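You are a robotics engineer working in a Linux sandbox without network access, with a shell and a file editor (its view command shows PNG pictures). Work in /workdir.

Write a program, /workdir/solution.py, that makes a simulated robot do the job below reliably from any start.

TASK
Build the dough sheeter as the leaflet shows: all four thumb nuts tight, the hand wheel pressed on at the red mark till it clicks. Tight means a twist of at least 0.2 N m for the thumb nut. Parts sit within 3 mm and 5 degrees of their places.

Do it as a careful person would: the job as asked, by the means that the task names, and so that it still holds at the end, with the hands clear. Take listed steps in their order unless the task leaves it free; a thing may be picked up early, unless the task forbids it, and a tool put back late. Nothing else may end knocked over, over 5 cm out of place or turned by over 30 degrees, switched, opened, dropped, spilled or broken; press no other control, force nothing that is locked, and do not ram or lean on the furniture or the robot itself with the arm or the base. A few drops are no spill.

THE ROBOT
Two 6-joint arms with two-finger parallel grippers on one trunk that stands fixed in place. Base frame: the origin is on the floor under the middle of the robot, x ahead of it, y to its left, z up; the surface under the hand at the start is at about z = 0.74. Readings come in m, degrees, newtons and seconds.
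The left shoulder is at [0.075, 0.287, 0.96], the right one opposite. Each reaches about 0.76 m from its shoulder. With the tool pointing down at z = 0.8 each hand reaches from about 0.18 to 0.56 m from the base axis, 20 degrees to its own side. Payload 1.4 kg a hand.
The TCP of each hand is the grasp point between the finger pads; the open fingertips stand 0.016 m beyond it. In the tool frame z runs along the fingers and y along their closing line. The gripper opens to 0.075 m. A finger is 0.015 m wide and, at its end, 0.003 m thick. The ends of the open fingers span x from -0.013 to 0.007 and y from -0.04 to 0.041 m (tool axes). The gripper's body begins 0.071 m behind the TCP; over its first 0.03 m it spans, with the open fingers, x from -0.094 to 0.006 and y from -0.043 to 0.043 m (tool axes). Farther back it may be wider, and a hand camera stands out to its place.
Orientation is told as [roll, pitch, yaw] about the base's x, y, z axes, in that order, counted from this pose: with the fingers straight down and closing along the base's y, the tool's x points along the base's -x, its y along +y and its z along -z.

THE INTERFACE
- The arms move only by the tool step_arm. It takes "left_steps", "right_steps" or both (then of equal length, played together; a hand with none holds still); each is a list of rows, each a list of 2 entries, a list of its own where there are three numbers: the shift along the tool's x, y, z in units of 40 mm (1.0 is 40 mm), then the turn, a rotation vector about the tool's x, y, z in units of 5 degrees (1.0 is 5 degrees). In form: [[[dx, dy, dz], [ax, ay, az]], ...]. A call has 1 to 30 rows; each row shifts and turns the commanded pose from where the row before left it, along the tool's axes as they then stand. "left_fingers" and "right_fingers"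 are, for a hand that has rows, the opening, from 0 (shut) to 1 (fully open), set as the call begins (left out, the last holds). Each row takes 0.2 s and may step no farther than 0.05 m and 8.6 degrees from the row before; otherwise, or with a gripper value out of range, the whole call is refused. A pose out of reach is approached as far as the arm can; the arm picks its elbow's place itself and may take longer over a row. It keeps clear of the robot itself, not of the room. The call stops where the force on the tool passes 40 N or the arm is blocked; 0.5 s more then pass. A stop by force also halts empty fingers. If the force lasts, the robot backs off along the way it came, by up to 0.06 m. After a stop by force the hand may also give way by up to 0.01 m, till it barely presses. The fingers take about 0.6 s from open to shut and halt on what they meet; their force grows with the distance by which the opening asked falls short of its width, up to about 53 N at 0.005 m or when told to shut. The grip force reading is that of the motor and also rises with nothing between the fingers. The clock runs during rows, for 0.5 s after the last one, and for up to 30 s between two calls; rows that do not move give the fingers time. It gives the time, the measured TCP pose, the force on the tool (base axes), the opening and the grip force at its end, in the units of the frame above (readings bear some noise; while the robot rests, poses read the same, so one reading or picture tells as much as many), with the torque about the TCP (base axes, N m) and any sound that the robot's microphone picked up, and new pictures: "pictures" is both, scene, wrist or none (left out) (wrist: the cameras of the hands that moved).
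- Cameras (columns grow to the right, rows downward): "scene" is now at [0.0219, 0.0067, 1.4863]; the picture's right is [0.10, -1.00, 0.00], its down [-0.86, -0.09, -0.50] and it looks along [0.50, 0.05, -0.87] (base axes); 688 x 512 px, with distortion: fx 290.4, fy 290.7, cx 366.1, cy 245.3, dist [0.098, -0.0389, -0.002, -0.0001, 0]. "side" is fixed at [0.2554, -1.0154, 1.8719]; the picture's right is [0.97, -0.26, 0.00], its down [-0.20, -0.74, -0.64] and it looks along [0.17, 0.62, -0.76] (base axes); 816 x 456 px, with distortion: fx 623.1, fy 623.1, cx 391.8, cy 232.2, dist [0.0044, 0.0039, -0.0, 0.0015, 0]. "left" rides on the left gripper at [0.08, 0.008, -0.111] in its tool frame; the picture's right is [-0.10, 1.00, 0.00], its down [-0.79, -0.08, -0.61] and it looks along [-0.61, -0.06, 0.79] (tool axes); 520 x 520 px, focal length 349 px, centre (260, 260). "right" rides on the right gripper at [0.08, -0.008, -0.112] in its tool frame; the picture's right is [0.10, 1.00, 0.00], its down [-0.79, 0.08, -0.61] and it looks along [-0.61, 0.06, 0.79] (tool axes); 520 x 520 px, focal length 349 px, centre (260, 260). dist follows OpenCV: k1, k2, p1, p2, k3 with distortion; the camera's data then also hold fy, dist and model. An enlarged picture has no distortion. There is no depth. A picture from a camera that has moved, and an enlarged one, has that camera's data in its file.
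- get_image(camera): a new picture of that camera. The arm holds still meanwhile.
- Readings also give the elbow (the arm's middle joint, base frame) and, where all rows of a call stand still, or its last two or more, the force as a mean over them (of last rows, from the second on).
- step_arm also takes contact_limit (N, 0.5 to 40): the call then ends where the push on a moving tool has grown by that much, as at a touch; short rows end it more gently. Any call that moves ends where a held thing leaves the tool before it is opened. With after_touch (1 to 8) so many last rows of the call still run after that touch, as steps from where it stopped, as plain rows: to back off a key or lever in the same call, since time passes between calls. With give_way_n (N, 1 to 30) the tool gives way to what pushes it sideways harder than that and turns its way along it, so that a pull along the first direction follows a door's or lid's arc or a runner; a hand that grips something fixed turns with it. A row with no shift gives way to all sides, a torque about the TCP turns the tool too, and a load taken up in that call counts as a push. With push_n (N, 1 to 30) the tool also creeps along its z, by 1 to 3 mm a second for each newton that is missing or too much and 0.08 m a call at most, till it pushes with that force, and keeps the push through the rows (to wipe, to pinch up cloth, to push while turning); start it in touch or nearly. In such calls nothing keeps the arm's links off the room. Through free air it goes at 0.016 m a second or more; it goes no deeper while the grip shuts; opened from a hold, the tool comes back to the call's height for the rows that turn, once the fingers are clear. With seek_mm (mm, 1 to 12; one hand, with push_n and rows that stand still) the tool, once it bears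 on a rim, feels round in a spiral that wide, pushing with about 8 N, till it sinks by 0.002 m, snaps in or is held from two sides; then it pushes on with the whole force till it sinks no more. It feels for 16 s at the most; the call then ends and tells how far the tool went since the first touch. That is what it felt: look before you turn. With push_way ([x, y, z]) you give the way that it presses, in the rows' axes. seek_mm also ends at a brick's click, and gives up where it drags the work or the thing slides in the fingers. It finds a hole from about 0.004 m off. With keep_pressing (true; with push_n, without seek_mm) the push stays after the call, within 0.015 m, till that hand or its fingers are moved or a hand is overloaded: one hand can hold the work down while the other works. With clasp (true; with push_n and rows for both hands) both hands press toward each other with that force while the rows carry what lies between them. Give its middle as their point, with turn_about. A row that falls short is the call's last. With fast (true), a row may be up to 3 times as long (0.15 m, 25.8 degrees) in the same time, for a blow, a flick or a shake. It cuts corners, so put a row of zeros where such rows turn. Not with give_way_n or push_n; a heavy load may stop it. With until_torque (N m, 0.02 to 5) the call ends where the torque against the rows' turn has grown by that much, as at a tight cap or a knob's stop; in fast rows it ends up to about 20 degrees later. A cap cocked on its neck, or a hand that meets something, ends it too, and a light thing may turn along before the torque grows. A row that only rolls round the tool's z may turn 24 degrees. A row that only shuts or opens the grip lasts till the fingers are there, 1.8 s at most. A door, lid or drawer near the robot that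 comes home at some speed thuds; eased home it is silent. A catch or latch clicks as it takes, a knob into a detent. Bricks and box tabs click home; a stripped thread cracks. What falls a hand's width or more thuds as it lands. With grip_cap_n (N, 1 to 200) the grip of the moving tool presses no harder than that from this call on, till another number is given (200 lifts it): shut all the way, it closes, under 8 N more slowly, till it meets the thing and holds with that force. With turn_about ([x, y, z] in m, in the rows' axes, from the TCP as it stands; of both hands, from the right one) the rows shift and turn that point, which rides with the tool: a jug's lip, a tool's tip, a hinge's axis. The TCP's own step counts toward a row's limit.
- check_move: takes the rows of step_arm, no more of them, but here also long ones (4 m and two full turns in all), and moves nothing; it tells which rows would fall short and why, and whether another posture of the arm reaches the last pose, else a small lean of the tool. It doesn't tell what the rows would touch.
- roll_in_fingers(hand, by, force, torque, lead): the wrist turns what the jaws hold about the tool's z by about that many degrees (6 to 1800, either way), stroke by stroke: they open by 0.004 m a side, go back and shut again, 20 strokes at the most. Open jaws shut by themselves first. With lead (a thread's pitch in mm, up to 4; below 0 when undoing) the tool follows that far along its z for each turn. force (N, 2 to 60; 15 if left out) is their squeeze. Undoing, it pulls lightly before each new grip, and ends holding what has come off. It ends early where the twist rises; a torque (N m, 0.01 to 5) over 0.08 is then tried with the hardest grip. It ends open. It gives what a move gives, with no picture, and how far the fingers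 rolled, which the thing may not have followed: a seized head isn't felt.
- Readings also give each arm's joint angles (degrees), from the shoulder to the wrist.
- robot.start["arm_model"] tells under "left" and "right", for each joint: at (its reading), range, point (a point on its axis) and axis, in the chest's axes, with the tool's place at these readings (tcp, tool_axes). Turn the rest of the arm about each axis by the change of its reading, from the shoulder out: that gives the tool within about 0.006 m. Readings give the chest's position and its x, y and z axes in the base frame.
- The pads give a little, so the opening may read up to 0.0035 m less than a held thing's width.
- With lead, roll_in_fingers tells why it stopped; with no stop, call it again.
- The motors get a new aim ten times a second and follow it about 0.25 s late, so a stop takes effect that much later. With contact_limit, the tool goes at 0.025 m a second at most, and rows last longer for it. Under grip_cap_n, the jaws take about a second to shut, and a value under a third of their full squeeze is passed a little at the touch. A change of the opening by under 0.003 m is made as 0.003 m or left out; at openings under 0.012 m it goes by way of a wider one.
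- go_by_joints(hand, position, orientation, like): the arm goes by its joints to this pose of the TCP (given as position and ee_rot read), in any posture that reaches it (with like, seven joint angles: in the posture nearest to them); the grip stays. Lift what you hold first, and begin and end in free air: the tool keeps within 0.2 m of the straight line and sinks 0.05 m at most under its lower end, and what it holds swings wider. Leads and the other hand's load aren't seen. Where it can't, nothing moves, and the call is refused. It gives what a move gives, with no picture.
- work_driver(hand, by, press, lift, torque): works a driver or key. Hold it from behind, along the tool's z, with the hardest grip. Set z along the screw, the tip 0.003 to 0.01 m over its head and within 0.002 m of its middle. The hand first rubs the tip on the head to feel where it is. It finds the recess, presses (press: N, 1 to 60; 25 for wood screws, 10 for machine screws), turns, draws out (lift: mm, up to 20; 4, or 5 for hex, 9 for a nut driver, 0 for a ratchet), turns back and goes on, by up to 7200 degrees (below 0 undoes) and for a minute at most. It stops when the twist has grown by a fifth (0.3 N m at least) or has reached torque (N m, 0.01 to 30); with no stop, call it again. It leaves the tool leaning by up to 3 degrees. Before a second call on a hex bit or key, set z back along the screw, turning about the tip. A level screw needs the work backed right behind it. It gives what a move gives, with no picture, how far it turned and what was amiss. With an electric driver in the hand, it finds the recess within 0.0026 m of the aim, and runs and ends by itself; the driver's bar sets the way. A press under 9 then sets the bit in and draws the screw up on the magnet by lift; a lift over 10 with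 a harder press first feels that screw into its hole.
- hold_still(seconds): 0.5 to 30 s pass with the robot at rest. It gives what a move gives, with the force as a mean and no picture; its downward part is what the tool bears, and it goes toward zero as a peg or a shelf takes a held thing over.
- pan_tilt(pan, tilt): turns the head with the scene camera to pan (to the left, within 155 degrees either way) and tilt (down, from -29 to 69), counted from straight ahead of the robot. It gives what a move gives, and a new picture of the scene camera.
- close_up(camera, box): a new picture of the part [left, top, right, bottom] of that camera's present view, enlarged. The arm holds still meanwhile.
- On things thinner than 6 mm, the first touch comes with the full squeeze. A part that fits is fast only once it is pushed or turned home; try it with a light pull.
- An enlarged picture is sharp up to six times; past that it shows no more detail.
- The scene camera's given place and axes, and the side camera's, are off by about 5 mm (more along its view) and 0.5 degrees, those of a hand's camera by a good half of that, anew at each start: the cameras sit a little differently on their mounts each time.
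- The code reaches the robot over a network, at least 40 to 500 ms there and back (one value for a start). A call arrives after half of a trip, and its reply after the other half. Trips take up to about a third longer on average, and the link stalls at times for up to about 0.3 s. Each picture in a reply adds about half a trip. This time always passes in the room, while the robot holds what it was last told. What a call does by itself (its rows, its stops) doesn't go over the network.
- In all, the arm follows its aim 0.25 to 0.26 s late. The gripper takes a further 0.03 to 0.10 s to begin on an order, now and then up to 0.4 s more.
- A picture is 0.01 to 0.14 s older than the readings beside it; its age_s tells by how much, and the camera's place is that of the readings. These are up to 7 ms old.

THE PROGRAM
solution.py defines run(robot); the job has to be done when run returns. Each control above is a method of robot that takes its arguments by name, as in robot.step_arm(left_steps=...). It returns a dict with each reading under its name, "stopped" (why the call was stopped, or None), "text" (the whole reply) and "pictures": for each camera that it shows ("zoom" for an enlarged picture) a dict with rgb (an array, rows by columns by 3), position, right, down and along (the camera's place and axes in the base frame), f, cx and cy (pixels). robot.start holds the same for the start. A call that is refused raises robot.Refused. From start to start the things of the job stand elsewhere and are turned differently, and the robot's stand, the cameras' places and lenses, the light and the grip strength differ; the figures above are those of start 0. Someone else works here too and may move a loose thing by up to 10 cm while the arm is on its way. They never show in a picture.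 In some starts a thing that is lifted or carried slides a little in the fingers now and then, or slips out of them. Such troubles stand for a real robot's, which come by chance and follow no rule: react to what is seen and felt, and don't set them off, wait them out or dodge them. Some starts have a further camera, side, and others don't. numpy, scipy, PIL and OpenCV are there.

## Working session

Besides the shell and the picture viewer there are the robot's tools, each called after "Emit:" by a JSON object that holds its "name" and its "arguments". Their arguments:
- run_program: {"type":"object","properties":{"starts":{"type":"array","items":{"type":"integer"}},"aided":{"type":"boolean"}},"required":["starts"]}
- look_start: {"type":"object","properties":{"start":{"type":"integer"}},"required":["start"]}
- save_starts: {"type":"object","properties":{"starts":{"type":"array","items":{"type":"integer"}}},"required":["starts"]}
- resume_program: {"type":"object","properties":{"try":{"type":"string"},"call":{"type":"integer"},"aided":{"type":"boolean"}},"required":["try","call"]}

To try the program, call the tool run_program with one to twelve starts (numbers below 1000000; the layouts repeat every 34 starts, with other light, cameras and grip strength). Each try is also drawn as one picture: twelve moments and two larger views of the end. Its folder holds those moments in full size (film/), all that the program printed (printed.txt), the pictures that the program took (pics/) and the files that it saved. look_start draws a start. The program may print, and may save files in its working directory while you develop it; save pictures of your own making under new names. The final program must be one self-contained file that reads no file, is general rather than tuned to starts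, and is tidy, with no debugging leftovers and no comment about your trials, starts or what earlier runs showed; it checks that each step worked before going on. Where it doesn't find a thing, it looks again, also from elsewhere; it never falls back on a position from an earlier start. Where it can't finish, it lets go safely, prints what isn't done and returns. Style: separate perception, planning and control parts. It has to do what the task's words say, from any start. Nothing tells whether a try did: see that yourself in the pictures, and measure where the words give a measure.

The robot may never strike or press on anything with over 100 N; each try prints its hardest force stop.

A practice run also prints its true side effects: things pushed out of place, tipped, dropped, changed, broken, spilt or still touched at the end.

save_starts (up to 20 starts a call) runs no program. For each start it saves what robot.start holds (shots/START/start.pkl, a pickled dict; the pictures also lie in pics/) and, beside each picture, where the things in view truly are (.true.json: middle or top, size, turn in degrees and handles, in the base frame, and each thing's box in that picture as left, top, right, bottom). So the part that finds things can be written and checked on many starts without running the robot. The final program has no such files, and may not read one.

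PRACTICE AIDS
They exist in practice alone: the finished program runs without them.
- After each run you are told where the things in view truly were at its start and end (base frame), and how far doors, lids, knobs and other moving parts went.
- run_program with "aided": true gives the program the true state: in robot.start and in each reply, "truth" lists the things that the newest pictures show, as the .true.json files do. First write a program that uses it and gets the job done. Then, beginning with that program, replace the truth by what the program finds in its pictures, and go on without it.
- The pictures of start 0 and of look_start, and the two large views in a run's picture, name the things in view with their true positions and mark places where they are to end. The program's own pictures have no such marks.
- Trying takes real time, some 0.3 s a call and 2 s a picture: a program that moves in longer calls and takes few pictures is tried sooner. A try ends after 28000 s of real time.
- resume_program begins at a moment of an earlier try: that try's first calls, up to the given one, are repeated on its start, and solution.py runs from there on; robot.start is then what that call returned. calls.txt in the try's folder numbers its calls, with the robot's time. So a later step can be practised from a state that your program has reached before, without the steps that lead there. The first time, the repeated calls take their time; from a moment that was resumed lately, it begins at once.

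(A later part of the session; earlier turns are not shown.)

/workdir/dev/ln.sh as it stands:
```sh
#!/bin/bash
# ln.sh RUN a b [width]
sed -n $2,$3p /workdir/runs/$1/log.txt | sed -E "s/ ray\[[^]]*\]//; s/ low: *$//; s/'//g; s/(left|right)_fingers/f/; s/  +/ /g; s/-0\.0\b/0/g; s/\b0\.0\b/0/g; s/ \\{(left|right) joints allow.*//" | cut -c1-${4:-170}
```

View /workdir/runs/033_start5/film.png

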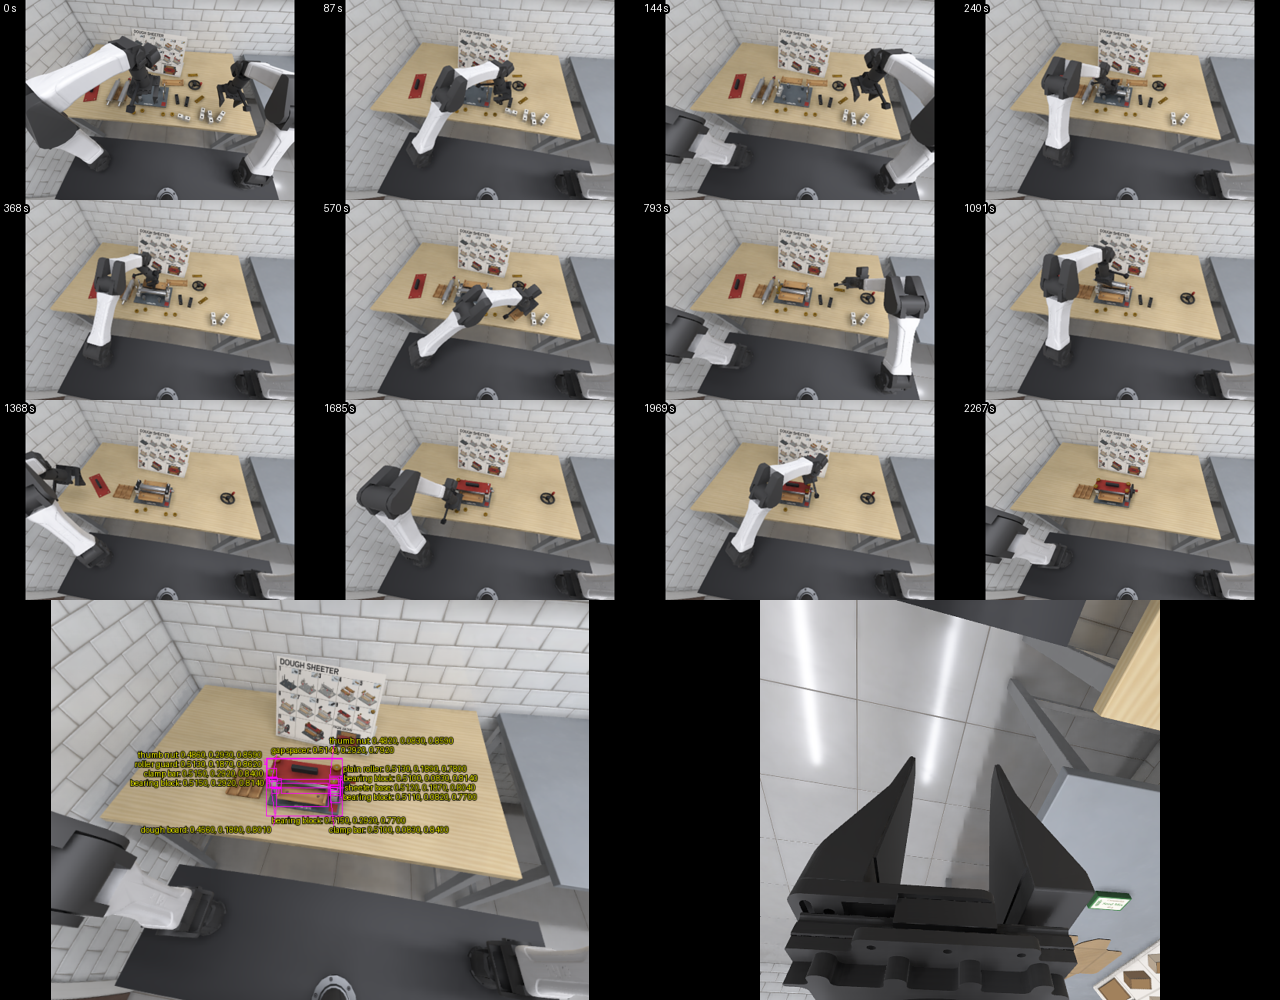

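```bash
cd /workdir; dev/ln.sh 033_start5 150 181 230; echo; dev/ln.sh 033_start5 782 883 230
```

```text
 glide [-1.2 1.8 -3.1][-0.3 -0.2 0.1] left [-0.3 0.2 0.6][0.2 0.1 0.1]
 look34 l ok1 tool[0 -0.5 0][0 0 0] grip0.69[-0.1 -0.1 -0.4][0 0.2 -0.1] EST-TRUE[2.8 0.4 0.8] tilt90 B0.90 low: lea0.44
 #110 236s(4) l n5 [514.3 195.8 797.0] [5.7 -29.7 -95.4] F [0 -1 -5] T [0.03 0.00 -0.01] w39.3 g59 contact_limit=15 
 glide [-0.2 0.6 -14.8][0.1 0.1 0.1] left [-1.0 0.5 -0.8][0.1 0.1 0.2]
 look35 l ok1 tool[-0.2 -0.1 -0.2][0 0 0] grip0.74[0.3 -0.1 0][0 0.1 0.1] EST-TRUE[2.3 0.6 0.5] tilt90 B0.88 low: lea0.47
 #112 238s(5) l n5 [514.1 194.0 780.1] [5.3 -29.6 -95.0] F [-1 0 -4] T [0.00 0.07 -0.04] w39.3 g59 contact_limit=15 
 glide [0 0 -17.5][0 0.1 0.2] left [0.1 1.8 -0.5][-0.1 -0.2 0]
 look36 l ok1 tool[0.4 0.4 0][0 -0.1 0.1] grip0.76[0 0 -0.1][0 -0.1 0] EST-TRUE[2.6 -0.7 -0.3] tilt90 B0.67
 #114 240s(4) l n1 [517.6 193.1 781.2] [6.5 -30.4 -95.6] F [1 0 -1] T [-0.01 -0.01 0.00] w47.4 g0 f=47.8 
 #115 242s(5) l n7 [520.7 193.3 831.3] [7.3 -30.4 -96.0] F [-0 -0 -0] T [0.00 -0.04 0.03] w47.4 g0 
 glide [0 0 50.0][0 0 0] left [-2.7 0 -0.4][0.1 0.7 0]
 look37 l ok1 tool[0.1 -0.4 0.3][0 0 0] EST-TRUE[1.6 1.0 0] tilt90 last0.26 B0.83 low: lea0.47 pla0.26 blo0.38
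CHECK_SEATED plain[515 190 780]
 #117 250s(10) l n30 [98.6 513.0 998.9] [-1.9 -1.8 74.8] F [0 1 0] T [0.01 -0.02 0.01] w47.4 g0 
 #118 251s(2) l n3 [70.9 500.5 1002.4] [-0.1 -0.9 86.6] F [0 0 0] T [0.01 0.01 0.00] w47.4 g0 
SETBACK in check_seated the part is not in its seat
SETBACK in lower_onto the part is not in its seat
WITHDRAW
SURVEY plain roller
HUNT plain[515 190 780] plain roller
 HUNT3 plain views1 4s found0
 *104 [0.91] [515 191 781] up [0.00 -0.52 0.85] EST-TRUE[1.9 1.8 1.3] tilt90
 61 [0.73] [513 178 784] up [0.04 -0.47 0.88] EST-TRUE[-0.5 -11.1 4.2] tilt90
 58 [0.70] [509 206 791] up [-0.30 -0.66 0.69] EST-TRUE[-4.2 16.8 10.8] tilt90
 #128 267s(14) l n26 [490.7 233.4 904.8] [-5.2 -16.5 -59.4] F [-2 -0 -1] T [0.01 0.01 0.02] w75.0 g0 f=75.0 
 look38 l ok1 tool[0.5 -0.3 -0.5][0 -0.1 0] EST-TRUE[1.6 1.0 0] tilt90 last-1.00 B0.81 low: lea0.41
 HUNT3 plain views2 6s found1
 *179 [0.90 0.85] [516 191 780] up [0.00 0.22 0.98] EST-TRUE[3.0 2.2 -0.2] tilt90
 111 [0.73 0.70] [516 178 780] up [-0.01 -0.46 0.89] EST-TRUE[2.6 -11.1 -0.2] tilt90
 106 [0.66 0.81] [517 212 780] up [0.01 0.45 0.89] EST-TRUE[3.6 22.8 -0.2] tilt90
WORLD missing {} [(lea, l, [761 190 735]), (bas, l, [515 190 740]), (gua, l, [543 637 740]), (dri, l, [511 381 766]), (boa, l, [653 237 740]), (boa, l, [657 31 740]), (whe, l, [650 -143 740]), (blo, l, [383 -298 740]), (blo, l, [3
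CHECKPOINT 3 call 129

 look150 l ok1 tool[0 -0.2 0.4][0 0 0] grip0.82[0 0 -0.4][-0.1 2.6 -0.4] EST-TRUE[2.0 0.5 1.2] tilt94 B0.86 low: blo0.36
 #525 1025s(7) l n6 [512.4 195.9 840.2] [3.8 -12.3 -94.8] F [-2 -1 -1] T [0.09 0.03 -0.06] w39.3 g59 contact_limit=15 stopped in row 5 (left hand): the force on the tool changed by as much as was asked; the commanded pose now lies
 glide [0.1 0.4 -20.0][-2.8 0.1 -0.9] left [2.7 0.3 -15.3][-1.5 -0.1 0.5]
 look151 l ok1 tool[0.1 -0.3 0.3][0 0 -0.1] grip0.42[0.1 -0.1 0.1][0.2 0.6 0.8] EST-TRUE[1.8 1.1 1.8] tilt97 B0.76 low: dri0.42 boa0.49 blo0.23
 #527 1028s(7) l n5 [512.9 195.6 839.6] [4.5 -13.6 -94.6] F [1 0 0] T [0.10 0.06 -0.14] w39.3 g59 contact_limit=15 stopped in row 5 (left hand): the force on the tool changed by as much as was asked; the commanded pose now lies on
 glide [2.6 0.6 -15.5][-2.2 -0.1 1.2] left [2.1 0.7 -15.2][-0.9 0.5 1.0]
 look152 l ok1 tool[0.1 -0.4 0.4][0 -0.1 -0.1] grip0.47[-0.1 -0.1 -0.2][0.1 -0.1 0.4] EST-TRUE[1.4 1.5 2.5] tilt97 B0.67 low: dri0.47 boa0.39
 #529 1030s(7) l n5 [513.7 195.6 839.1] [4.3 -14.2 -94.5] F [1 -0 0] T [0.07 0.00 0.00] w39.3 g59 contact_limit=15 stopped in row 4 (left hand): the force on the tool changed by as much as was asked; the commanded pose now lies on
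 glide [2.0 1.0 -15.8][-0.9 0.5 1.5] left [1.2 0.8 -15.3][-0.3 0.3 1.5]
 look153 l ok1 tool[0 -0.2 0.2][0 0 0] grip0.42[0 0 0][0 -0.1 0.2] EST-TRUE[1.1 1.5 2.4] tilt97 B0.74 low: dri0.42 boa0.43
 #531 1032s(4) l n1 [513.5 195.5 838.9] [4.3 -14.2 -94.5] F [0 -0 0] T [-0.01 -0.01 -0.02] w47.4 g0 f=47.8 
 #532 1034s(2) l n7 [515.1 195.6 886.0] [4.2 -14.2 -94.5] F [-1 -0 -0] T [0.01 -0.02 -0.01] w47.4 g0 
 glide [0 0 50.0][0 0 0] left [0.1 -0.3 2.8][0 -0.2 0]
 look154 l ok1 tool[0.8 -0.6 -0.9][0 -0.1 0] EST-TRUE[1.2 1.8 -13.0] tilt97 last0.33 B0.75 low: dri0.33
CHECK_SEATED drive[515 190 824]
 #534 1042s(7) l n30 [74.1 499.8 1002.2] [-0.4 -0.8 85.2] F [0 -1 -0] T [0.03 -0.01 -0.04] w47.4 g0 
 #535 1043s(1) l n1 [70.8 497.8 1001.8] [0.1 -0.7 87.1] F [-0 0 2] T [-0.01 0.00 -0.01] w47.4 g0 
SETBACK in check_seated the part is not in its seat
SETBACK in lower_onto the part is not in its seat
WITHDRAW
SURVEY drive roller
HUNT drive[515 190 824] drive roller
 HUNT5 drive views1 4s found0
 *120 [0.86] [514 176 837] up [-0.12 -0.65 0.75] EST-TRUE[1.4 2.5 0.2] tilt97
 13 [0.49] [514 177 823] up [-0.07 -0.67 0.74] EST-TRUE[1.3 3.3 -13.7] tilt97
 1 [0.45] [513 170 873] up [0.09 -0.64 0.76] EST-TRUE[-0.1 -3.7 35.7] tilt97
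 #545 1060s(12) l n26 [501.1 201.9 907.1] [-4.5 -16.4 -59.5] F [-2 0 -0] T [0.00 0.02 -0.01] w75.0 g0 f=75.0 
 look155 l ok1 tool[1.7 -0.2 0.1][0 -0.3 0.1] EST-TRUE[1.2 1.8 -13.0] tilt97 last-1.00 B0.66 low: pla0.33 blo0.24
 HUNT5 drive views2 4s found1
 *189 [0.84 0.84] [514 176 838] up [-0.13 -0.69 0.71] EST-TRUE[0.8 2.3 0.7] tilt97
 27 [0.50 0.50] [516 177 821] up [-0.02 -0.67 0.74] EST-TRUE[3.2 2.9 -16.4] tilt97
 -8 [0.42 0.47] [682 161 843] up [-0.71 0.10 -0.70] EST-TRUE[169.0 -13.2 5.9] tilt97
WORLD missing {} [(lea, l, [761 190 735]), (bas, l, [515 190 740]), (gua, l, [543 637 740]), (dri, l, [514 190 840]), (whe, l, [559 -349 740]), (cla, l, [485 -83 740]), (cla, l, [498 -11 740]), (nut, l, [374 15 740]), (nut, l, [36
TAKE left drive[514 190 840] cost0.3 drop0 final1 grasp[1 -1 7][0.00 0.17 -0.98]
 #547 1072s(11) l n26 [507.4 190.6 906.7] [-1.3 -8.3 86.8] F [-0 -0 0] T [0.04 -0.01 -0.02] w54.0 g0 f=54.0 
 look156 l ok1 tool[-1.4 1.6 -0.9][0.3 0.2 0.1] focus0.69[0.1 -0.2 0.1][-0.9 0.2 -1.2] EST-TRUE[0.7 2.1 1.1] tilt97 B0.61
 #549 1076s(4) l n7 [508.3 188.5 859.0] [-1.7 -7.5 86.2] F [1 -0 0] T [0.00 0.00 -0.05] w54.0 g0 
 glide [2.2 -2.0 -50.0][-1.0 -0.3 -1.0] left [0.3 0.1 -2.3][-0.2 0 -0.3]
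 look157 l ok1 tool[-0.7 -0.2 -0.3][0 0.1 -0.1] focus0.92[2.0 14.8 0][-0.6 0.1 0.6] EST-TRUE[2.8 16.9 1.3] tilt97 B0.49 low: bas0.45 pla0.12
TAKE left drive[516 205 840] cost0.3 drop0 final1 grasp[1 -1 7][0.00 0.17 -0.98]
 #551 1079s(4) l n4 [511.7 202.5 908.8] [-1.8 -6.6 86.5] F [3 -0 0] T [0.03 -0.01 -0.02] w54.0 g0 f=54.0 
 look158 l ok1 tool[0.4 -0.4 -0.3][0 -0.1 0] focus0.82[-1.9 -15.5 0][1.1 -0.1 -0.2] EST-TRUE[0.9 1.4 1.0] tilt97 B0.61
TAKE left drive[514 190 840] cost0.3 drop0 final1 grasp[1 -1 7][0.00 0.17 -0.98]
 #553 1082s(2) l n1 [509.3 188.5 912.5] [-1.6 -7.5 86.2] F [-2 0 -1] T [-0.02 0.00 -0.02] w54.0 g0 f=54.0 
 look159 l ok1 tool[0 0.3 -0.1][0 0 0] focus0.71[-0.3 0 0.2][-0.4 0.1 -0.3] EST-TRUE[0.5 1.3 1.3] tilt97 B0.62
 #555 1085s(3) l n7 [507.7 188.4 857.6] [-1.6 -7.5 86.2] F [0 1 1] T [0.00 0.03 -0.01] w54.0 g0 
 glide [0.9 -0.3 -55.1][-0.1 0.1 -0.2] left [1.1 -0.2 -0.1][-0.1 0 -0.2]
 look160 l ok1 tool[-0.4 -0.1 0.2][0 0 0] focus0.94[1.3 0 -0.9][0.2 -0.1 0.7] EST-TRUE[2.0 1.4 0.4] tilt97 B0.48 low: pla0.27
 #557 1087s(2) l n5 [512.7 188.6 840.8] [-1.5 -7.5 86.3] F [-0 0 0] T [0.03 0.02 0.02] w54.0 g0 
 glide [5.0 -0.2 -17.1][0.1 -0.1 0.6] left [-0.2 -0.6 -0.1][0.1 -0.2 0.4]
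 #558 1089s(4) l n1 [512.4 188.5 840.4] [-1.4 -7.5 86.4] F [-1 -0 2] T [0.07 0.00 0.04] w39.3 g59 f=0 
 #559 1091s(6) l n7 [510.0 189.5 884.2] [-0.4 -7.8 86.3] F [-2 1 -5] T [-0.03 0.00 -0.01] w39.3 g59 
 glide [0 0 50.0][0 0 0] left [3.4 -1.0 6.3][-0.4 -1.0 -0.1]
 look161 l ok1 tool[-0.3 -0.1 -1.4][0.1 0.1 -0.1] grip0.86[0 0.1 1.1][0 0.3 0] EST-TRUE[0.9 1.5 -0.5] tilt97 B0.92
LOWER_ONTO left drive roller cost0.3 drop0 final1 grasp[1 -1 7][0.00 0.17 -0.98]
 #561 1093s(4) l n4 [511.8 190.3 887.6] [-3.5 -1.4 86.9] F [2 -0 -5] T [-0.01 0.01 0.01] w39.3 g59 
 look162 l ok1 tool[-0.4 -0.1 -0.9][0.1 0.1 -0.1] grip0.91[0 0 0.2][0 0 0] EST-TRUE[1.0 0.3 -0.5] tilt91 B0.90 low: pla0.45
 #563 1096s(3) l n5 [511.9 188.3 864.4] [-3.9 -0.6 87.1] F [-2 0 -4] T [0.01 0.04 -0.03] w39.3 g59 
 glide [1.2 -1.4 -24.7][-0.9 -0.4 0] left [0.5 0.5 -1.8][-0.1 0 -0.1]
 look163 l ok1 tool[0.1 0.7 0.2][0.1 0 0.1] grip0.82[-1.5 0 -0.2][0 -0.2 0] EST-TRUE[0.8 1.4 -0.8] tilt90 B0.84 low: pla0.01
 #566 1098s(2) l n1 [512.3 186.9 859.2] [-3.9 -0.3 87.0] F [0 0 -4] T [0.04 0.04 -0.01] w39.3 g59 
 glide [0.4 -1.6 -6.2][-0.4 0 -0.2] left [0 -0.1 -1.0][0 0 -0.1]
 look164 l ok1 tool[0 0.6 0.3][0 0 0.1] grip0.86[-0.2 0 0][0 0 0] EST-TRUE[1.3 1.7 -0.8] tilt90 B0.82 low: pla0.00
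 #569 1100s(2) l n1 [512.9 186.7 857.5] [-3.7 -0.1 87.0] F [0 0 -4] T [-0.02 0.04 0.00] w39.3 g59 
 glide [0 -0.9 -1.2][0 0.1 -0.2] left [-0.7 -0.8 0.5][0.1 -0.2 -0.2]
 #570 1101s(2) l n1 [512.6 185.7 857.0] [-3.8 -0.3 86.5] F [1 -0 -4] T [-0.02 -0.01 0.01] w39.3 g58 
 glide [-0.7 -0.8 0.5][0.1 -0.2 -0.2] left [-0.4 0.4 0.9][-0.1 0 0.3]
 #571 1102s(1) l n1 [511.6 185.4 857.5] [-4.0 -0.2 86.8] F [2 -1 -5] T [0.02 0.00 -0.01] w39.3 g59 
 glide [-0.4 0.4 0.9][-0.1 0 0.3] left [0.6 0.7 0.3][0.1 0.2 0]
 look165 l ok1 tool[-0.4 0.3 -0.3][0.1 0.1 0.1] grip0.85[0.2 0 0.1][0 -0.1 0] EST-TRUE[1.3 2.2 0.2] tilt90 B0.85 low: pla0.02
 #574 1104s(2) l n1 [512.9 186.3 858.3] [-4.1 -0.2 86.8] F [-1 -0 -5] T [0.02 0.02 -0.03] w39.3 g59 
 glide [0.9 0.6 0.8][-0.1 0.1 0] left [-0.4 -0.3 -0.1][-0.1 0.2 0]
 look166 l ok1 tool[-0.2 -0.3 0][0 0 0] grip0.85[0.3 0 -0.1][0 -0.1 0] EST-TRUE[1.4 2.5 -0.8] tilt90 B0.86 low: pla0.00
 #577 1108s(4) l n5 [513.3 185.9 843.5] [-3.7 0.1 86.7] F [-0 -0 -5] T [0.03 0.08 0.00] w39.3 g59 contact_limit=15 
 glide [-0.2 0.3 -15.2][-0.2 0.2 0] left [-0.9 0.6 -0.1][0.1 -0.2 0.1]
 look167 l ok1 tool[-0.1 -0.5 0.2][0 0 -0.1] grip0.83[0 -0.1 -0.3][0 0 0] EST-TRUE[0.9 2.6 -0.3] tilt90 B0.84 low: pla0.02
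 #579 1110s(4) l n5 [512.3 185.3 827.3] [-3.9 0 87.0] F [0 -0 -4] T [0.00 0.05 0.01] w39.3 g59 contact_limit=15 
 glide [0 0 -17.6][0.1 -0.2 0.2] left [0.5 0.7 -1.6][0.1 0 -0.1]
 look168 l ok1 tool[-0.2 0.4 0.1][0 0 0.1] grip0.86[0 0 -0.1][0 -0.1 0] EST-TRUE[1.2 1.4 -0.2] tilt90 B0.87 low: pla0.19
 #581 1112s(4) l n1 [515.2 184.1 829.4] [-4.4 0.3 86.9] F [-1 1 0] T [0.01 0.00 0.00] w47.4 g0 f=47.8 
 #582 1114s(7) l n7 [518.4 184.4 877.8] [-5.1 0.4 87.0] F [-0 0 -0] T [0.00 0.05 -0.01] w47.4 g0 
 glide [0 0 50.0][0 0 0] left [-2.5 -0.2 0.5][0.2 0.7 -0.1]
 look169 l ok1 tool[0.1 -0.6 -0.4][0 -0.1 0] EST-TRUE[1.2 2.8 0] tilt90 last0.44 B0.88 low: dri0.44 pla0.33
CHECK_SEATED drive[515 190 824]
 #584 1119s(5) l n21 [70.3 499.2 1001.2] [-0.1 -0.5 87.5] F [-0 0 0] T [0.00 0.01 -0.01] w47.4 g0 
SETBACK in check_seated the part is not in its seat
SETBACK in lower_onto the part is not in its seat
WITHDRAW
SURVEY drive roller
HUNT drive[515 190 824] drive roller
 HUNT7 drive views1 4s found0
 *103 [0.82] [513 174 827] up [0.01 -0.70 0.72] EST-TRUE[-0.2 1.4 3.5] tilt90
 5 [0.46] [513 173 873] up [0.04 -0.58 0.82] EST-TRUE[-0.3 -0.1 48.7] tilt90
 0 [0.44] [509 173 877] up [0.02 -0.64 0.77] EST-TRUE[-3.8 -0.1 53.2] tilt90
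 #594 1135s(9) l n26 [497.0 196.4 905.3] [-4.9 -16.8 -60.2] F [-1 -0 0] T [0.00 -0.03 0.00] w75.0 g0 f=75.0 
 look170 l ok1 tool[1.4 -1.3 0.6][-0.2 -0.3 0] EST-TRUE[1.2 2.8 0] tilt90 last-1.00 B0.66 low: pla0.24
 HUNT7 drive views2 4s found1
 *187 [0.83 0.88] [515 175 824] up [-0.01 -0.66 0.75] EST-TRUE[1.9 2.1 0.4] tilt90
 58 [0.53 0.64] [515 207 825] up [-0.02 0.53 0.85] EST-TRUE[2.4 34.1 1.2] tilt90
 -2 [0.43 0.45] [508 172 879] up [-0.01 -0.64 0.77] EST-TRUE[-5.2 -0.8 55.3] tilt90
WORLD missing {} [(lea, l, [761 190 735]), (bas, l, [515 190 740]), (gua, l, [543 637 740]), (whe, l, [559 -349 740]), (cla, l, [485 -83 740]), (cla, l, [498 -11 740]), (nut, l, [374 15 740]), (nut, l, [363 278 740]), (nut, l, [36
CHECKPOINT 10 call 595
```

```bash
cd /workdir; cat src/f_track.py
```

```text
# ======================================================================================
# Perception: keeping track of the hands and the parts
# ======================================================================================

class ArmModel:
    """Where a tool truly is for given readings: a Kalman filter over the arm's errors, fed by the hand camera.

    The errors are: joint offsets (6), joint play (6), shift (3) and tilt (2) of the arm's root, twist of the tool (6).
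    """

    PLAY = np.array([0.002, 0.002, 0.002, 0.003, 0.003, 0.005])
    SIZES = np.r_[[0.022] * 6, PLAY, 0.012, 0.012, 0.006, [0.013] * 2, [0.0005] * 3, [0.003] * 3]

    def __init__(self, hand):
        self.hand = hand
        self.errors, self.covariance = np.zeros(len(self.SIZES)), np.diag(self.SIZES ** 2)

    @property
    def offsets(self):
        return self.errors[:6] + self.errors[6:12]

    @property
    def root(self):
        at = frame(arm_root(self.hand))
        return at @ twist_pose(np.r_[self.errors[12:17], 0]) @ inverse(at)

    def chain(self, q):
        chain, root = arm_chain(self.hand, q + self.offsets), self.root
        return Chain(root @ chain.tool @ twist_pose(self.errors[17:]), carry(root, chain.pivots), chain.axes @ root[:3, :3].T)

    def true_pose(self, q, read):
        return self.chain(q).tool @ inverse(arm_chain(self.hand, q).tool) @ read

    def joints_for(self, poses):
        """Joint readings for true tool poses, and the room that is left there: 0 at a limit, 1 or more at ease."""
        poses = inverse(self.root) @ poses @ inverse(twist_pose(self.errors[17:]))
        q, stretch = arm_joints(self.hand, poses)
        q = q - self.offsets
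        angle = np.minimum(np.minimum(q - JOINT_LOW, JOINT_HIGH - q).min(-1), INWARD_SWING + SIDE[self.hand] * q[..., 0])
        bend = (q[..., 2] - STRAIGHTEST_ELBOW) / (25 * DEG) + np.minimum(stretch, 0) / (25 * MM)
        body = body_clearance(arm_chain(self.hand, q).tool) - 4 * MM
        return q, np.minimum.reduce([angle / (15 * DEG), bend, body / (20 * MM)])

    def slopes(self, q, point):
        """How a frame at point that rides with the tool moves with each of the errors."""
        def turning(axes, about):
            return np.hstack([np.cross(axes, point - about), axes])

        chain = self.chain(q)
        joints, tool = turning(chain.axes, chain.pivots), chain.tool[:3, :3].T
        return np.vstack([joints, joints, np.eye(6)[:3], turning(np.eye(3)[:2], chain.pivots[0]),
                          np.hstack([tool, 0 * tool]), turning(tool, chain.tool[:3, 3])]).T

    def doubt(self, q, point):
        slopes = self.slopes(q, point)
        return slopes @ self.covariance @ slopes.T + np.diag(np.r_[[0.2 * MM] * 3, [0.04 * DEG] * 3] ** 2)

    def travel(self, angles):
        """The play of a joint is forgotten as that joint moves."""
        keep = np.ones(len(self.SIZES))
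        keep[6:12] = np.exp(-np.abs(angles) / (25 * DEG) - 0.01)
        self.errors *= keep
        self.covariance = self.covariance * np.outer(keep, keep) + np.diag((1 - keep ** 2) * self.SIZES ** 2)

    def loosen(self, by):
        """Admits that the arm may be bent by that many times its usual play."""
        self.covariance[6:12, 6:12] += np.diag((by * self.PLAY) ** 2)

    def learn(self, q, expected, seen, covariance):
        before = self.doubt(q, expected[:3, 3])
        gain = self.covariance @ self.slopes(q, expected[:3, 3]).T @ np.linalg.inv(before)
        self.errors += gain @ twist_between(expected, seen)
        self.covariance -= gain @ (before - covariance) @ gain.T


class Part:
    def __init__(self, kind, pose):
        self.kind, self.shape, self.pose = kind, SHAPES[kind], pose
        self.state = 'loose'  # or 'held', 'mounted', 'lost'
        self.failures = []

    @property
    def body(self):
        return self.shape, self.pose

    @property
    def at(self):
        return self.pose[:3, 3]

    @property
    def askew(self):
        """Tells if a loose part lies otherwise than upright on the table or in the cradle."""
        return self.pose[2, 2] < np.cos(2 * DEG) or abs(self.at[2] - TABLE_Z - LOOKS[self.kind].rest * MM) > 2.5 * MM

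    def come_to_rest(self, pose):
        """Takes a pose as seen; one that is nearly flat on the table is made quite so."""
        _, pose, level = nearest_rest(self.kind, pose)
        shift, turn = gap_between(pose, level)
        self.pose, self.state = level if shift < 4 * MM and turn < 6 * DEG else pose, 'loose'


class World:
    """All that stands on the table, as last seen."""

    def __init__(self, outline):
        self.outline, self.parts = outline, []

    def add(self, kind, pose):
        self.parts.append(Part(kind, pose))
        return self.parts[-1]

    def of_kind(self, kind, state=None):
        return [part for part in self.parts if part.kind == kind and state in (None, part.state)]

    @property
    def base(self):
        return self.of_kind('base')[0]

    def inland(self, points):
        """How far the points lie inside the table's edge."""
        inward = unit(np.roll(self.outline, 1, 0) - self.outline)[:, ::-1] * (-1, 1)
        inward *= np.sign(((self.outline.mean(0) - self.outline) * inward).sum(1, keepdims=True))
        return (points[..., :2] @ inward.T - (self.outline * inward).sum(1)).min(-1)

    def standing(self, but=None):
        return [part for part in self.parts if part.state in ('loose', 'mounted') and part is not but]

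    def lost(self):
        return [part for part in self.parts if part.state == 'lost']

    def assembly(self):
        return [part for part in self.parts if part.state == 'mounted' or part.kind == 'base']

    def unseen(self):
        """For each kind of which not all parts have been seen yet, how many are wanting."""
        return {kind: count - len(self.of_kind(kind)) for kind, count in KIT.items() if len(self.of_kind(kind)) < count}


def follow_assembly(world, survey):
    """Finds the base again, with all that is mounted on it, if it has been moved."""
    bodies, pivot = [part.body for part in world.assembly()], frame(world.base.at)
    view = survey.best_view(world.base.at)
    best = view.share(bodies, (), 2.5) + 0.12, np.eye(4)
    if best[0] < 0.62:
        twists = twist_grid(*[(0.12, 4 * MM)] * 2, None, None, None, (40 * DEG, 2 * DEG))
        for start in search_twist(view, bodies, (), pivot, twists, 4):
            motion = fit_edges(survey.views, bodies, (), pivot, (0.1, 0.1, 0, 0, 0, 0.5), start=start).motion
            moved = [(shape, motion @ pose) for shape, pose in bodies]
            share = survey.best_view(carry(motion, world.base.at)).share(moved, (), 2.5)
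            best = max(best, (share, motion), key=lambda result: result[0])
    for part in world.assembly():
        part.pose = best[1] @ part.pose


def take_stock(world, survey):
    """Checks the loose parts against the head camera's pictures and looks for those not seen yet; gives the pictures' error."""
    world.outline, views = survey.outline, survey.views
    if world.of_kind('base'):
        follow_assembly(world, survey)
    for part in world.standing():
        view = survey.best_view(part.at)
        hits, counts = view.agreement([part.body], [other.body for other in world.standing(but=part)], 3)
        if part.state == 'loose' and part.kind in ALIKE and hits[0] < 0.55 * (counts[0] - 10):
            part.state = 'lost'
        else:
            survey.strike_out(*part.body)
    known = world.standing()
    leaflet = None if world.of_kind('leaflet') else survey.find_leaflet()
    if leaflet is not None:
        world.add('leaflet', leaflet)
    for kind, count in world.unseen().items():
        for pose in survey.find(kind, count, [part.body for part in world.standing() if part.kind != 'cradle']):
            world.add(kind, pose)
    parts = world.standing()
    if not parts:
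        return np.eye(4)
    slack = [np.zeros(6) if part in known else (0.01, 0.01, 0.01, 0.03, 0.03, 0.03) if part.kind == 'leaflet'
             else (0.01, 0.01, 0, 0, 0, 0.05) for part in parts]
    fit = fit_edges(views, [part.body for part in parts], (), views[0].pose, [0.005] * 3 + [0.009] * 3, slack, spreads=(3, 2, 1.3))
    for part, pose in zip(parts, fit.poses):
        part.pose = pose
    rollers = world.of_kind('plain', 'loose') + world.of_kind('drive', 'loose')
    if len(rollers) == 2 and not world.of_kind('cradle'):
        world.add('cradle', flat(*np.mean([roller.at[:2] for roller in rollers], 0), yaw_of(rollers[1].pose)))
    return fit.motion


SLACK = {'loose': (0.7 * MM, 0.7 * MM, 0.1 * MM, 0, 0, 0.5 * DEG), 'mounted': (0.3 * MM, 0.3 * MM, 0.2 * MM, 0, 0, 0.2 * DEG)}
FOCUS_SLACK, ASKEW_SLACK = (1.5 * MM, 1.5 * MM, 0.2 * MM, 0, 0, 3 * DEG), (MM, MM, MM, 2 * DEG, 2 * DEG, 2 * DEG)
SMALL_SLIP = (MM, 0.4 * MM, MM, 0.5 * DEG, 1 * DEG, 0.5 * DEG)
FRESH_SLIP = (2 * MM, MM, 2 * MM, 3 * DEG, 4 * DEG, 3 * DEG)
WIDE_SLIP = (6 * MM, MM, 6 * MM, 2 * DEG, 15 * DEG, 2 * DEG)


def place_camera(view, parts, others, doubt, focus=None):
    """Corrects a view's pose, known within doubt, by the parts that it shows, and the pose of the part in focus.

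    Afterwards view.shares tells how well each of these parts is borne out. Gives the fit, or None where there is none.
    """
    pivot = frame(view.pose[:3, 3])
    counts = np.bincount(view.visible_edges([p.body for p in parts], others, 1500)[2], minlength=len(parts))
    parts = [part for part, count in zip(parts, counts) if count >= 10]
    if not parts:
        return None
    bodies = [part.body for part in parts]
    slack = [np.zeros(6) if part.kind == 'base' else SLACK[part.state] if part is not focus
             else ASKEW_SLACK if part.askew else FOCUS_SLACK for part in parts]

    def attempt(start, spreads, widen):
        fit = fit_edges([view], bodies, others, pivot, doubt * widen, slack, start, spreads)
        hits, counts = view.agreement([(shape, fit.motion @ at) for (shape, _), at in zip(bodies, fit.poses)], others)
        return hits.sum() / (counts.sum() + 10), fit, hits / (counts + 2), counts

    blur = np.sqrt(np.trace(doubt[3:, 3:]))
    results = [attempt(None, (4, 2, 1.3), 1)]
    if results[0][0] < 0.7 or blur > 0.9 * DEG:
        results.append(attempt(None, (12, 8, 5, 3, 1.5), 2))
    if blur > 0.9 * DEG or max(result[0] for result in results) < 0.45:
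        twists = twist_grid(*[None] * 3, *[(np.clip(3.5 * blur, 3 * DEG, 9 * DEG), 0.9 * DEG)] * 3)
        results += [attempt(start, (8, 8, 5, 3, 1.5), 2) for start in search_twist(view, bodies, others, pivot, twists, 4)]
    share, fit, shares, counts = max(results, key=lambda result: result[0] + 0.03 * (result is results[0]))
    view.shares.update({part: s for part, s, count in zip(parts, shares, counts) if count >= 15})
    if share < 0.45:
        return None
    view.pose = inverse(fit.motion) @ view.pose
    if view.shares.get(focus, 0) > FOUND_SHARE:
        focus.pose = fit.poses[parts.index(focus)]
    return fit


def look_around(view, part, others):
    """Searches the surroundings of a loose part's expected place for a pose that the view bears out better."""
    expected, pivot = part.pose, frame(part.at)
    turns = None if part.kind == 'nut' and not part.askew else (55 * DEG, 3 * MM / np.linalg.norm(part.shape.high[:2]))
    twists = twist_grid(*[(42 * MM, 3 * MM)] * 2, None, None, None, turns)
    for start in search_twist(view, [part.body], others, pivot, twists, 4):
        sizes = (0.03, 0.03, 0, 0, 0, 0.6 * bool(turns))
        pose = fit_edges([view], [(part.shape, expected)], others, pivot, sizes, start=start).motion @ expected
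        share = view.share([(part.shape, pose)], others)
        if share > max(view.shares.get(part, 0) + 0.05, FOUND_SHARE + 0.1) and not is_taken(pose, others):
            view.shares[part], part.pose = share, pose


class HeadEye:
    """The head camera, whose error on its mount is learnt from the first survey."""

    DOUBT = np.diag(np.r_[[MM] * 3, [0.12 * DEG] * 3] ** 2)

    def __init__(self):
        self.whole, self.error = None, np.eye(4)

    def box(self, point, half):
        """The part of the present picture around a point, as wide as the angle half to either side."""
        half = max(half * self.whole.f, self.whole.size[0] / 12) * self.whole.size / self.whole.size[0]
        middle = np.clip(self.whole.project(point), half, self.whole.size - half)
        return [int(v) for v in np.r_[middle - half, middle + half]]

    def view(self, picture, chains=()):
        """An enlarged picture, blind where the arms are."""
        view = View(picture)
        view.pose = self.whole.given @ self.error @ inverse(self.whole.given) @ view.given
        mask = np.zeros(view.blind.shape, np.uint8)
        for hand, chain, opening in chains:
            points = hand_points(hand, int(opening / MM))
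            x, y, z = points.T
            groups = [(z > -0.058) & (y > 0), (z > -0.058) & (y < 0), (z < -0.056) & (x < 0.01), (z < -0.09) & (x > 0.06)]
            lumps = [carry(chain.tool, points[group]) for group in groups]
            lumps += [np.vstack([a + 0.05 * BALL, b + 0.05 * BALL]) for a, b in zip(chain.pivots[1:4], chain.pivots[2:5])]
            for lump in lumps:
                cv2.fillConvexPoly(mask, cv2.convexHull(np.clip(view.project(lump), -1e4, 1e4).astype(np.int32)), 1)
        view.blind = mask > 0
        return view

    def correct(self, motion):
        self.error = inverse(self.whole.given) @ inverse(motion) @ self.whole.given @ self.error


class HandEye:
    """A hand camera: from its pictures come its own true place, that of the part in the hand and those of the others."""

    def __init__(self, hand, model, start):
        self.hand, self.model = hand, model
        self.told = inverse(read_pose(hand, start)) @ View(start['pictures'][hand]).given
        self.mount = self.told

    def view(self, reading):
        view = View(reading['pictures'][self.hand])
        view.joints, view.opening = read_joints(self.hand, reading), reading[self.hand + '_gripper_width']
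        view.pose = self.model.true_pose(view.joints, view.given @ inverse(self.told)) @ self.mount
        return view

    def calibrate(self, readings):
        """Finds how the camera sits on its mount from the outlines of the open fingers."""
        views = [self.view(reading) for reading in readings]
        for view in views:
            view.pose = self.told
        fingers = [(finger_outlines(views[0].opening), np.eye(4))]
        starts = search_twist(views[0], fingers, (), self.told, twist_grid(*[(5 * MM, MM)] * 2, (9 * MM, 1.5 * MM), *[None] * 3), 2)
        fits = [fit_edges(views, fingers, (), self.told, (0.002, 0.002, 0.004, 0.004, 0.004, 0.004), start=start) for start in starts]
        best = max(fits, key=lambda fit: sum(view.share([(fingers[0][0], fit.motion)]) for view in views))
        self.mount = inverse(best.motion) @ self.told

    def hide_hand(self, view):
        def pixels(points):
            return np.rint(view.pixels(carry(inverse(self.mount), points))).astype(np.int32)

        mask = np.zeros(view.blind.shape, np.uint8)
        edge = pixels(SLIDE_EDGE)
        shapes = [pixels(finger) for finger in both_fingers(FINGER_OUTER[::-1] + FINGER_INNER + FINGER_ROOT, view.opening)]
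        for shape in shapes + [np.vstack([edge, edge[::-1] + (0, 400)]).astype(np.int32)]:
            cv2.fillPoly(mask, [shape], 1)
        view.blind = cv2.dilate(mask, np.ones((7, 7))) > 0

    def locate(self, view, parts, others, focus=None):
        """Finds the camera's place among the parts, and with it the place of the part in focus; tells if that worked."""
        expected = view.pose
        placing = place_camera(view, parts, others, self.model.doubt(view.joints, expected[:3, 3]), focus)
        if placing:
            self.model.learn(view.joints, expected, view.pose, placing.covariance)
        return placing is not None

    def weigh_grip(self, views, part, grip, others, slip, search):
        """How well the pictures bear out a held part, and its pose in the tool's frame, which may be off grip by slip."""
        tool = views[0].pose @ inverse(self.mount)
        bodies, pivot = [(part.shape, tool @ grip)], tool @ frame((0, 0, 6 * MM))

        def attempt(start, sizes):
            doubt = np.diag(np.square(sizes))
            if part.kind == 'nut':  # too small to show its distance; it can only have slid up or down
                slide = sizes[2] * tool[2, :3] * (1, 0, 1)
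                doubt[:3, :3] = doubt[:3, :3] * (0.04, 1, 0.04) + np.outer(slide, slide)
            pose = fit_edges(views, bodies, others, pivot, doubt, start=start, spreads=(4, 2, 1.3)).motion @ tool @ grip
            hits, counts = np.sum([view.agreement([(part.shape, pose)], others) for view in views], 0).ravel()
            return hits / (counts + 5), inverse(tool) @ pose

        results = [attempt(None, slip)]
        if search and results[0][0] < 0.68:
            twists = twist_grid((9 * MM, 1.5 * MM), None, (9 * MM, 1.5 * MM), None, (21 * DEG, 1.5 * DEG), None)
            for start in search_twist(views[0], bodies, others, pivot, twists, 2):
                share, found = attempt(start, WIDE_SLIP)
                results.append((share - 0.06, found))
        return max(results, key=lambda result: result[0])
```

```bash
cd /workdir; dev/ln.sh 033_start5 757 782 230; echo; dev/ln.sh 033_start5 974 1019 200; echo;  dev/ln.sh 033_start10 657 668 200
```

```text
 #505 992s(8) r n30 [71.6 -500.8 1001.6] [-0.4 -1.1 -86.9] F [0 -1 -0] T [-0.04 -0.01 -0.01] w31.5 g0 
TAKE left drive[511 381 766] cost1.8 drop0 final1 grasp[-2 0 8][0.21 0.00 -0.98]
 #506 997s(5) l n19 [509.6 369.7 842.8] [-1.5 -6.1 -2.4] F [-1 -1 -0] T [0.02 0.00 -0.01] w53.4 g0 f=54.0 
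 look144 l ok1 tool[1.7 -1.7 1.0][0 -0.3 -0.1] focus0.83[0 0.9 0][0 0 0.1] EST-TRUE[3.5 3.7 0] tilt90 B0.86 low: pla0.16
 #508 1000s(3) l n7 [508.6 374.6 785.6] [-1.1 -6.2 -2.2] F [1 -1 1] T [0.01 0.04 0.00] w53.4 g0 
 glide [-0.7 5.9 -56.8][0.4 0.1 0.3] left [-0.7 0.5 1.1][0 0.2 0.1]
 look145 l ok1 tool[-0.1 -0.7 1.0][0 0 -0.1] focus0.84[-0.1 0.2 0][0 0 0] EST-TRUE[3.4 3.9 0] tilt90 B0.88 low: pla0.16
 #510 1002s(2) l n4 [507.6 376.2 770.7] [-1.1 -6.1 -2.0] F [0 0 0] T [0.04 0.00 0.02] w53.4 g0 
 glide [-0.6 1.4 -15.9][0 0.1 0.2] left [0.2 -0.4 -0.6][0 0 0]
 #511 1004s(2) l n1 [507.6 376.1 770.6] [-1.2 -6.1 -2.0] F [1 0 2] T [0.00 0.04 -0.04] w39.3 g59 f=0 
 #512 1006s(4) l n7 [506.1 376.1 815.0] [-1.3 -5.4 -2.0] F [-1 -1 -6] T [0.00 0.04 0.00] w39.3 g59 
 glide [0 0 50.0][0 0 0] left [2.5 0.2 5.6][0.1 -0.7 0]
 look146 l ok1 tool[-0.1 0.1 -0.8][0.1 0.1 0] grip0.88[0 0 0.5][0 0.5 0] EST-TRUE[3.7 4.1 0.8] tilt91 B0.87 low: pla0.10
LOWER_ONTO left drive roller cost1.8 drop0 final1 grasp[-2 0 8][0.21 0.00 -0.98]
 #514 1014s(8) l n30 [509.6 196.1 895.4] [3.2 -11.3 -93.2] F [-3 1 -4] T [0.02 0.04 -0.02] w39.3 g59 
 #515 1015s(1) l n1 [511.6 195.9 889.6] [3.2 -11.3 -93.2] F [1 -0 -4] T [0.06 0.05 0.02] w39.3 g59 
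 look147 l ok1 tool[0.9 -0.5 -0.9][-0.1 -0.1 0.2] grip0.85[0 0 0.1][0 -0.3 0] EST-TRUE[1.4 0.9 0.7] tilt90 B0.89
 #517 1017s(3) l n5 [514.9 195.7 861.2] [4.1 -11.4 -93.8] F [0 2 -4] T [0.02 0.05 0.03] w39.3 g59 
 glide [2.8 -1.1 -26.7][0 -0.8 -0.4] left [-1.0 -1.0 1.6][0.1 0.1 0]
 look148 l ok1 tool[0.1 -0.4 0][0 0 -0.1] grip0.83[-1.2 0.1 -1.1][0 -0.1 0.1] EST-TRUE[2.1 0.5 0.8] tilt90 B0.87 low: bas0.32
 #520 1020s(1) l n1 [513.5 195.6 857.2] [4.0 -11.4 -93.9] F [0 -1 -4] T [0.03 0.05 -0.02] w39.3 g58 
 glide [-0.9 0.2 -3.7][0.2 0.1 0.1] left [0.4 0.3 0.3][0.2 0 0.3]
 look149 l ok1 tool[0.1 0 0][0 0 0] grip0.79[0.6 0 -0.1][0 -0.1 0] EST-TRUE[1.8 1.0 1.7] tilt90 B0.85 low: bas0.37
 #523 1023s(5) l n5 [515.3 196.1 844.9] [4.0 -10.8 -93.7] F [-2 0 0] T [0.13 0.03 -0.08] w39.3 g60 contact_limit=15 
 glide [0.4 -0.3 -14.6][0.3 0 0.2] left [-1.6 -0.8 -2.1][-0.3 0 0]
 look150 l ok1 tool[0 -0.2 0.4][0 0 0] grip0.82[0 0 -0.4][-0.1 2.6 -0.4] EST-TRUE[2.0 0.5 1.2] tilt94 B0.86 low: blo0.36

TAKE left guard[543 637 740] cost1.8 drop0 final1 grasp[-3 0 25][0.66 0.00 -0.75]
 #649 1215s(5) l n18 [548.7 615.1 824.5] [-1.5 -35.6 14.2] F [2 1 -0] T [-0.01 0.01 0.02] w30.9 g0 f=29.8 
 look190 l ok1 tool[2.5 -3.8 0.8][-0.2 -0.1 -0.4] focus0.97[-0.9 2.6 0][0 0 -0.4] EST-TRUE[4.6 5.8 -0.4] B0.00
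 #651 1218s(3) l n7 [543.6 623.9 765.0] [-1.5 -35.5 14.2] F [-3 -2 1] T [0.04 -0.03 0.01] w30.9 g0 
 glide [-4.6 8.8 -58.2][0.1 0.2 -0.1] left [0 -0.7 2.1][0 0.1 -0.1]
 look191 l ok1 tool[0 -0.3 0.9][-0.1 0 0.1] focus0.84[0.5 0.9 -0.1][0 0 0.3] EST-TRUE[5.1 6.7 -0.5] B0.00
 #653 1220s(2) l n4 [544.3 623.9 752.4] [-1.5 -35.2 14.2] F [0 0 1] T [0.00 -0.03 -0.02] w30.9 g0 
 glide [0.6 0.4 -14.9][0.1 0.1 0.1] left [-0.2 0.4 -2.0][0.2 -0.2 0.1]
 #654 1221s(1) l n1 [543.2 624.4 748.5] [-1.2 -35.5 14.1] F [1 0 -0] T [-0.03 -0.04 -0.01] w30.9 g0 
 glide [-0.2 0.4 -2.0][0.2 -0.2 0.1] left [0.8 -0.2 1.8][-0.1 0 0]
 #655 1222s(1) l n1 [545.2 625.5 751.2] [-1.2 -35.6 14.1] F [0 -1 0] T [0.01 0.00 -0.02] w30.9 g0 
 glide [0.8 -0.2 1.8][-0.1 0 0] left [-1.1 -1.3 -1.0][-0.1 0.1 0]
 #656 1223s(2) l n1 [545.4 625.4 751.4] [-1.3 -35.6 14.1] F [-0 -0 -0] T [0.07 -0.03 0.03] w15.6 g59 f=0 
 #657 1226s(4) l n7 [541.3 621.4 794.9] [-1.7 -34.3 14.4] F [0 -0 -2] T [0.01 0.00 -0.01] w15.6 g59 
 glide [0 0 50.0][0 0 0] left [4.4 3.9 6.7][0.6 -1.2 -0.1]
 look192 l ok0 tool[0 0 0][0 0 0] grip0.89[-0.8 -0.2 0.2][-0.1 -0.1 0] EST-TRUE[7.0 6.5 1.1] tilt2 B0.00
LOWER_ONTO left roller guard cost1.8 drop0 final1 grasp[-3 0 25][0.66 0.00 -0.75]
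 #659 1233s(11) l n30 [517.3 207.9 969.8] [2.8 -39.3 -91.5] F [2 -1 -1] T [-0.01 0.04 0.00] w15.6 g59 
 #660 1235s(3) l n5 [520.1 197.1 899.5] [-6.2 -39.5 -88.6] F [-1 -1 -2] T [0.02 0.00 0.00] w15.6 g59 
 look193 l ok1 tool[-0.3 0.7 -1.0][0.2 0.2 0.1] grip0.66[0.8 0.3 -0.5][0.5 0 -0.4] EST-TRUE[0.6 1.2 0.2] tilt2 B0.44 low: lea0.43
 #663 1237s(3) l n1 [519.6 188.7 894.5] [-5.8 -41.3 -89.1] F [-2 -0 -2] T [-0.01 0.01 0.00] w15.6 g59 
 glide [-1.0 -8.7 -3.6][-2.0 -0.1 -0.2] left [-0.5 -0.1 1.2][-0.1 0.2 0.3]
 #664 1238s(2) l n1 [519.1 188.9 893.3] [-6.1 -41.3 -88.6] F [1 -0 -2] T [0.03 0.04 -0.01] w15.6 g59 
 glide [-0.5 -0.1 1.2][-0.1 0.2 0.3] left [-0.2 -0.3 2.3][-0.1 0 0]
 #665 1239s(2) l n1 [519.7 188.1 895.3] [-6.0 -41.3 -88.6] F [2 1 -3] T [-0.02 0.03 -0.02] w15.6 g60 
 glide [-0.2 -0.3 2.3][-0.1 0 0] left [-0.7 0.5 0.2][-0.1 0.1 -0.1]
 look194 l ok0 tool[0 0 0][0 0 0] grip0.62[0.1 0.4 -0.7][-0.3 -0.4 -0.4] EST-TRUE[0.7 0.1 0.9] tilt1 B0.29 low: lea0.42
 look195 l ok1 tool[1.7 6.7 -0.3][0.1 0.7 1.9] grip0.91[-0.7 -0.5 1.2][0.1 0.4 0.5] EST-TRUE[1.7 5.4 0.1] tilt1 B0.00
SETBACK in lower_onto the base is not where it was
WITHDRAW
LAY_ASIDE left
 #669 1245s(5) l n7 [519.6 188.5 920.1] [-6.3 -41.3 -88.3] F [0 1 -3] T [0.02 -0.02 -0.01] w15.6 g59 
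 glide [0 0 25.0][0 0 0] left [1.2 -0.3 0.3][0 -0.3 -0.1]
PUT_DOWN left 
 #670 1252s(12) l n30 [547.3 607.7 778.1] [-2.4 -33.9 12.1] F [-1 -2 -3] T [0.02 0.00 -0.04] w15.6 g59 
 look196 l ok0 tool[0 0 0][0 0 0] grip0.89[-0.2 -0.2 0.1][-0.3 0 0.3] EST-TRUE[4.7 9.8 -1.2] tilt2 B0.00
 #672 1254s(3) l n4 [547.4 618.7 758.7] [-1.8 -35.9 14.0] F [-1 -2 -2] T [-0.02 0.01 -0.01] w15.6 g59 contact_limit=20 
 glide [0.1 12.6 -19.4][0.8 -1.6 2.1] left [0.1 1.5 -0.6][0 0.3 -0.1]
 look197 l ok0 tool[0 0 0][0 0 0] grip0.91[0 0 0][0 0 0] EST-TRUE[4.1 12.2 -0.8] B0.00
 #674 1256s(3) l n4 [546.7 620.4 753.3] [-1.9 -35.8 14.1] F [-1 -1 -3] T [-0.01 0.00 0.01] w15.6 g59 contact_limit=15 
 glide [0.1 1.5 -6.6][0 0.3 -0.1] left [0.9 -0.2 -1.1][0.1 0.2 -0.2]
 #675 1258s(1) l n1 [551.7 623.1 756.6] [-1.5 -36.4 13.8] F [-1 -0 -0] T [-0.01 0.01 0.01] w30.6 g0 f=31.1 
 #676 1260s(2) l n7 [553.1 624.2 805.4] [-1.4 -36.9 13.8] F [0 0 -1] T [0.01 -0.05 0.01] w30.6 g0 
 glide [0 0 50.0][0 0 0] left [-0.8 -1.0 0.5][-0.2 0.5 0]
 #677 1264s(4) l n19 [70.3 501.1 999.5] [-0.5 -1.0 87.1] F [-0 0 0] T [0.02 0.00 0.02] w30.6 g0 
SURVEY roller guard

 glide [0 -0.8 0.9][0 0.1 0] left [0.5 0.6 1.1][0.2 0.1 0]
 #432 648s(1) l n1 [527.0 596.8 769.4] [0.2 -43.3 -36.4] F [-2 -1 0] T [-0.05 -0.12 0.01] w15.8 g54 f=0 
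 #433 650s(4) l n10 [525.8 595.1 815.4] [-0.4 -42.8 -35.9] F [-0 -0 -3] T [0.01 -0.01 0.00] w15.8 g54 
 glide [0 0 50.0][0 0 0] left [1.4 1.4 4.0][0.1 -0.7 -0.1]
 look144 l ok1 tool[-0.8 0.4 -1.0][0 0.2 0.1] grip0.82[-1.4 -0.1 -0.6][0 0.1 0.2] EST-TRUE[9.3 4.2 1.0] tilt1 B0.81 low: blo0.48
LOWER_ONTO left roller guard cost1.1 drop0 final1 grasp[3 -0 25][-0.66 0.00 -0.75]
 #435 657s(11) l n30 [552.3 170.2 906.7] [0.4 -42.9 -89.9] F [1 -0 -2] T [0.02 -0.01 -0.01] w15.8 g54 
 look145 l ok1 tool[0.7 -0.1 0.8][-0.1 -0.2 -0.1] grip0.88[-1.5 0 1.4][0.2 0 -0.1] EST-TRUE[10.1 2.0 -0.6] tilt1 B0.00
 look146 l ok1 tool[0.8 0.2 -0.9][-0.1 -0.2 -0.2] grip0.86[-0.9 0 0.6][-0.1 0 0] EST-TRUE[10.9 1.1 -1.4] tilt1 B0.00
SETBACK in lower_onto the base is not where it was
WITHDRAW
LAY_ASIDE left
```

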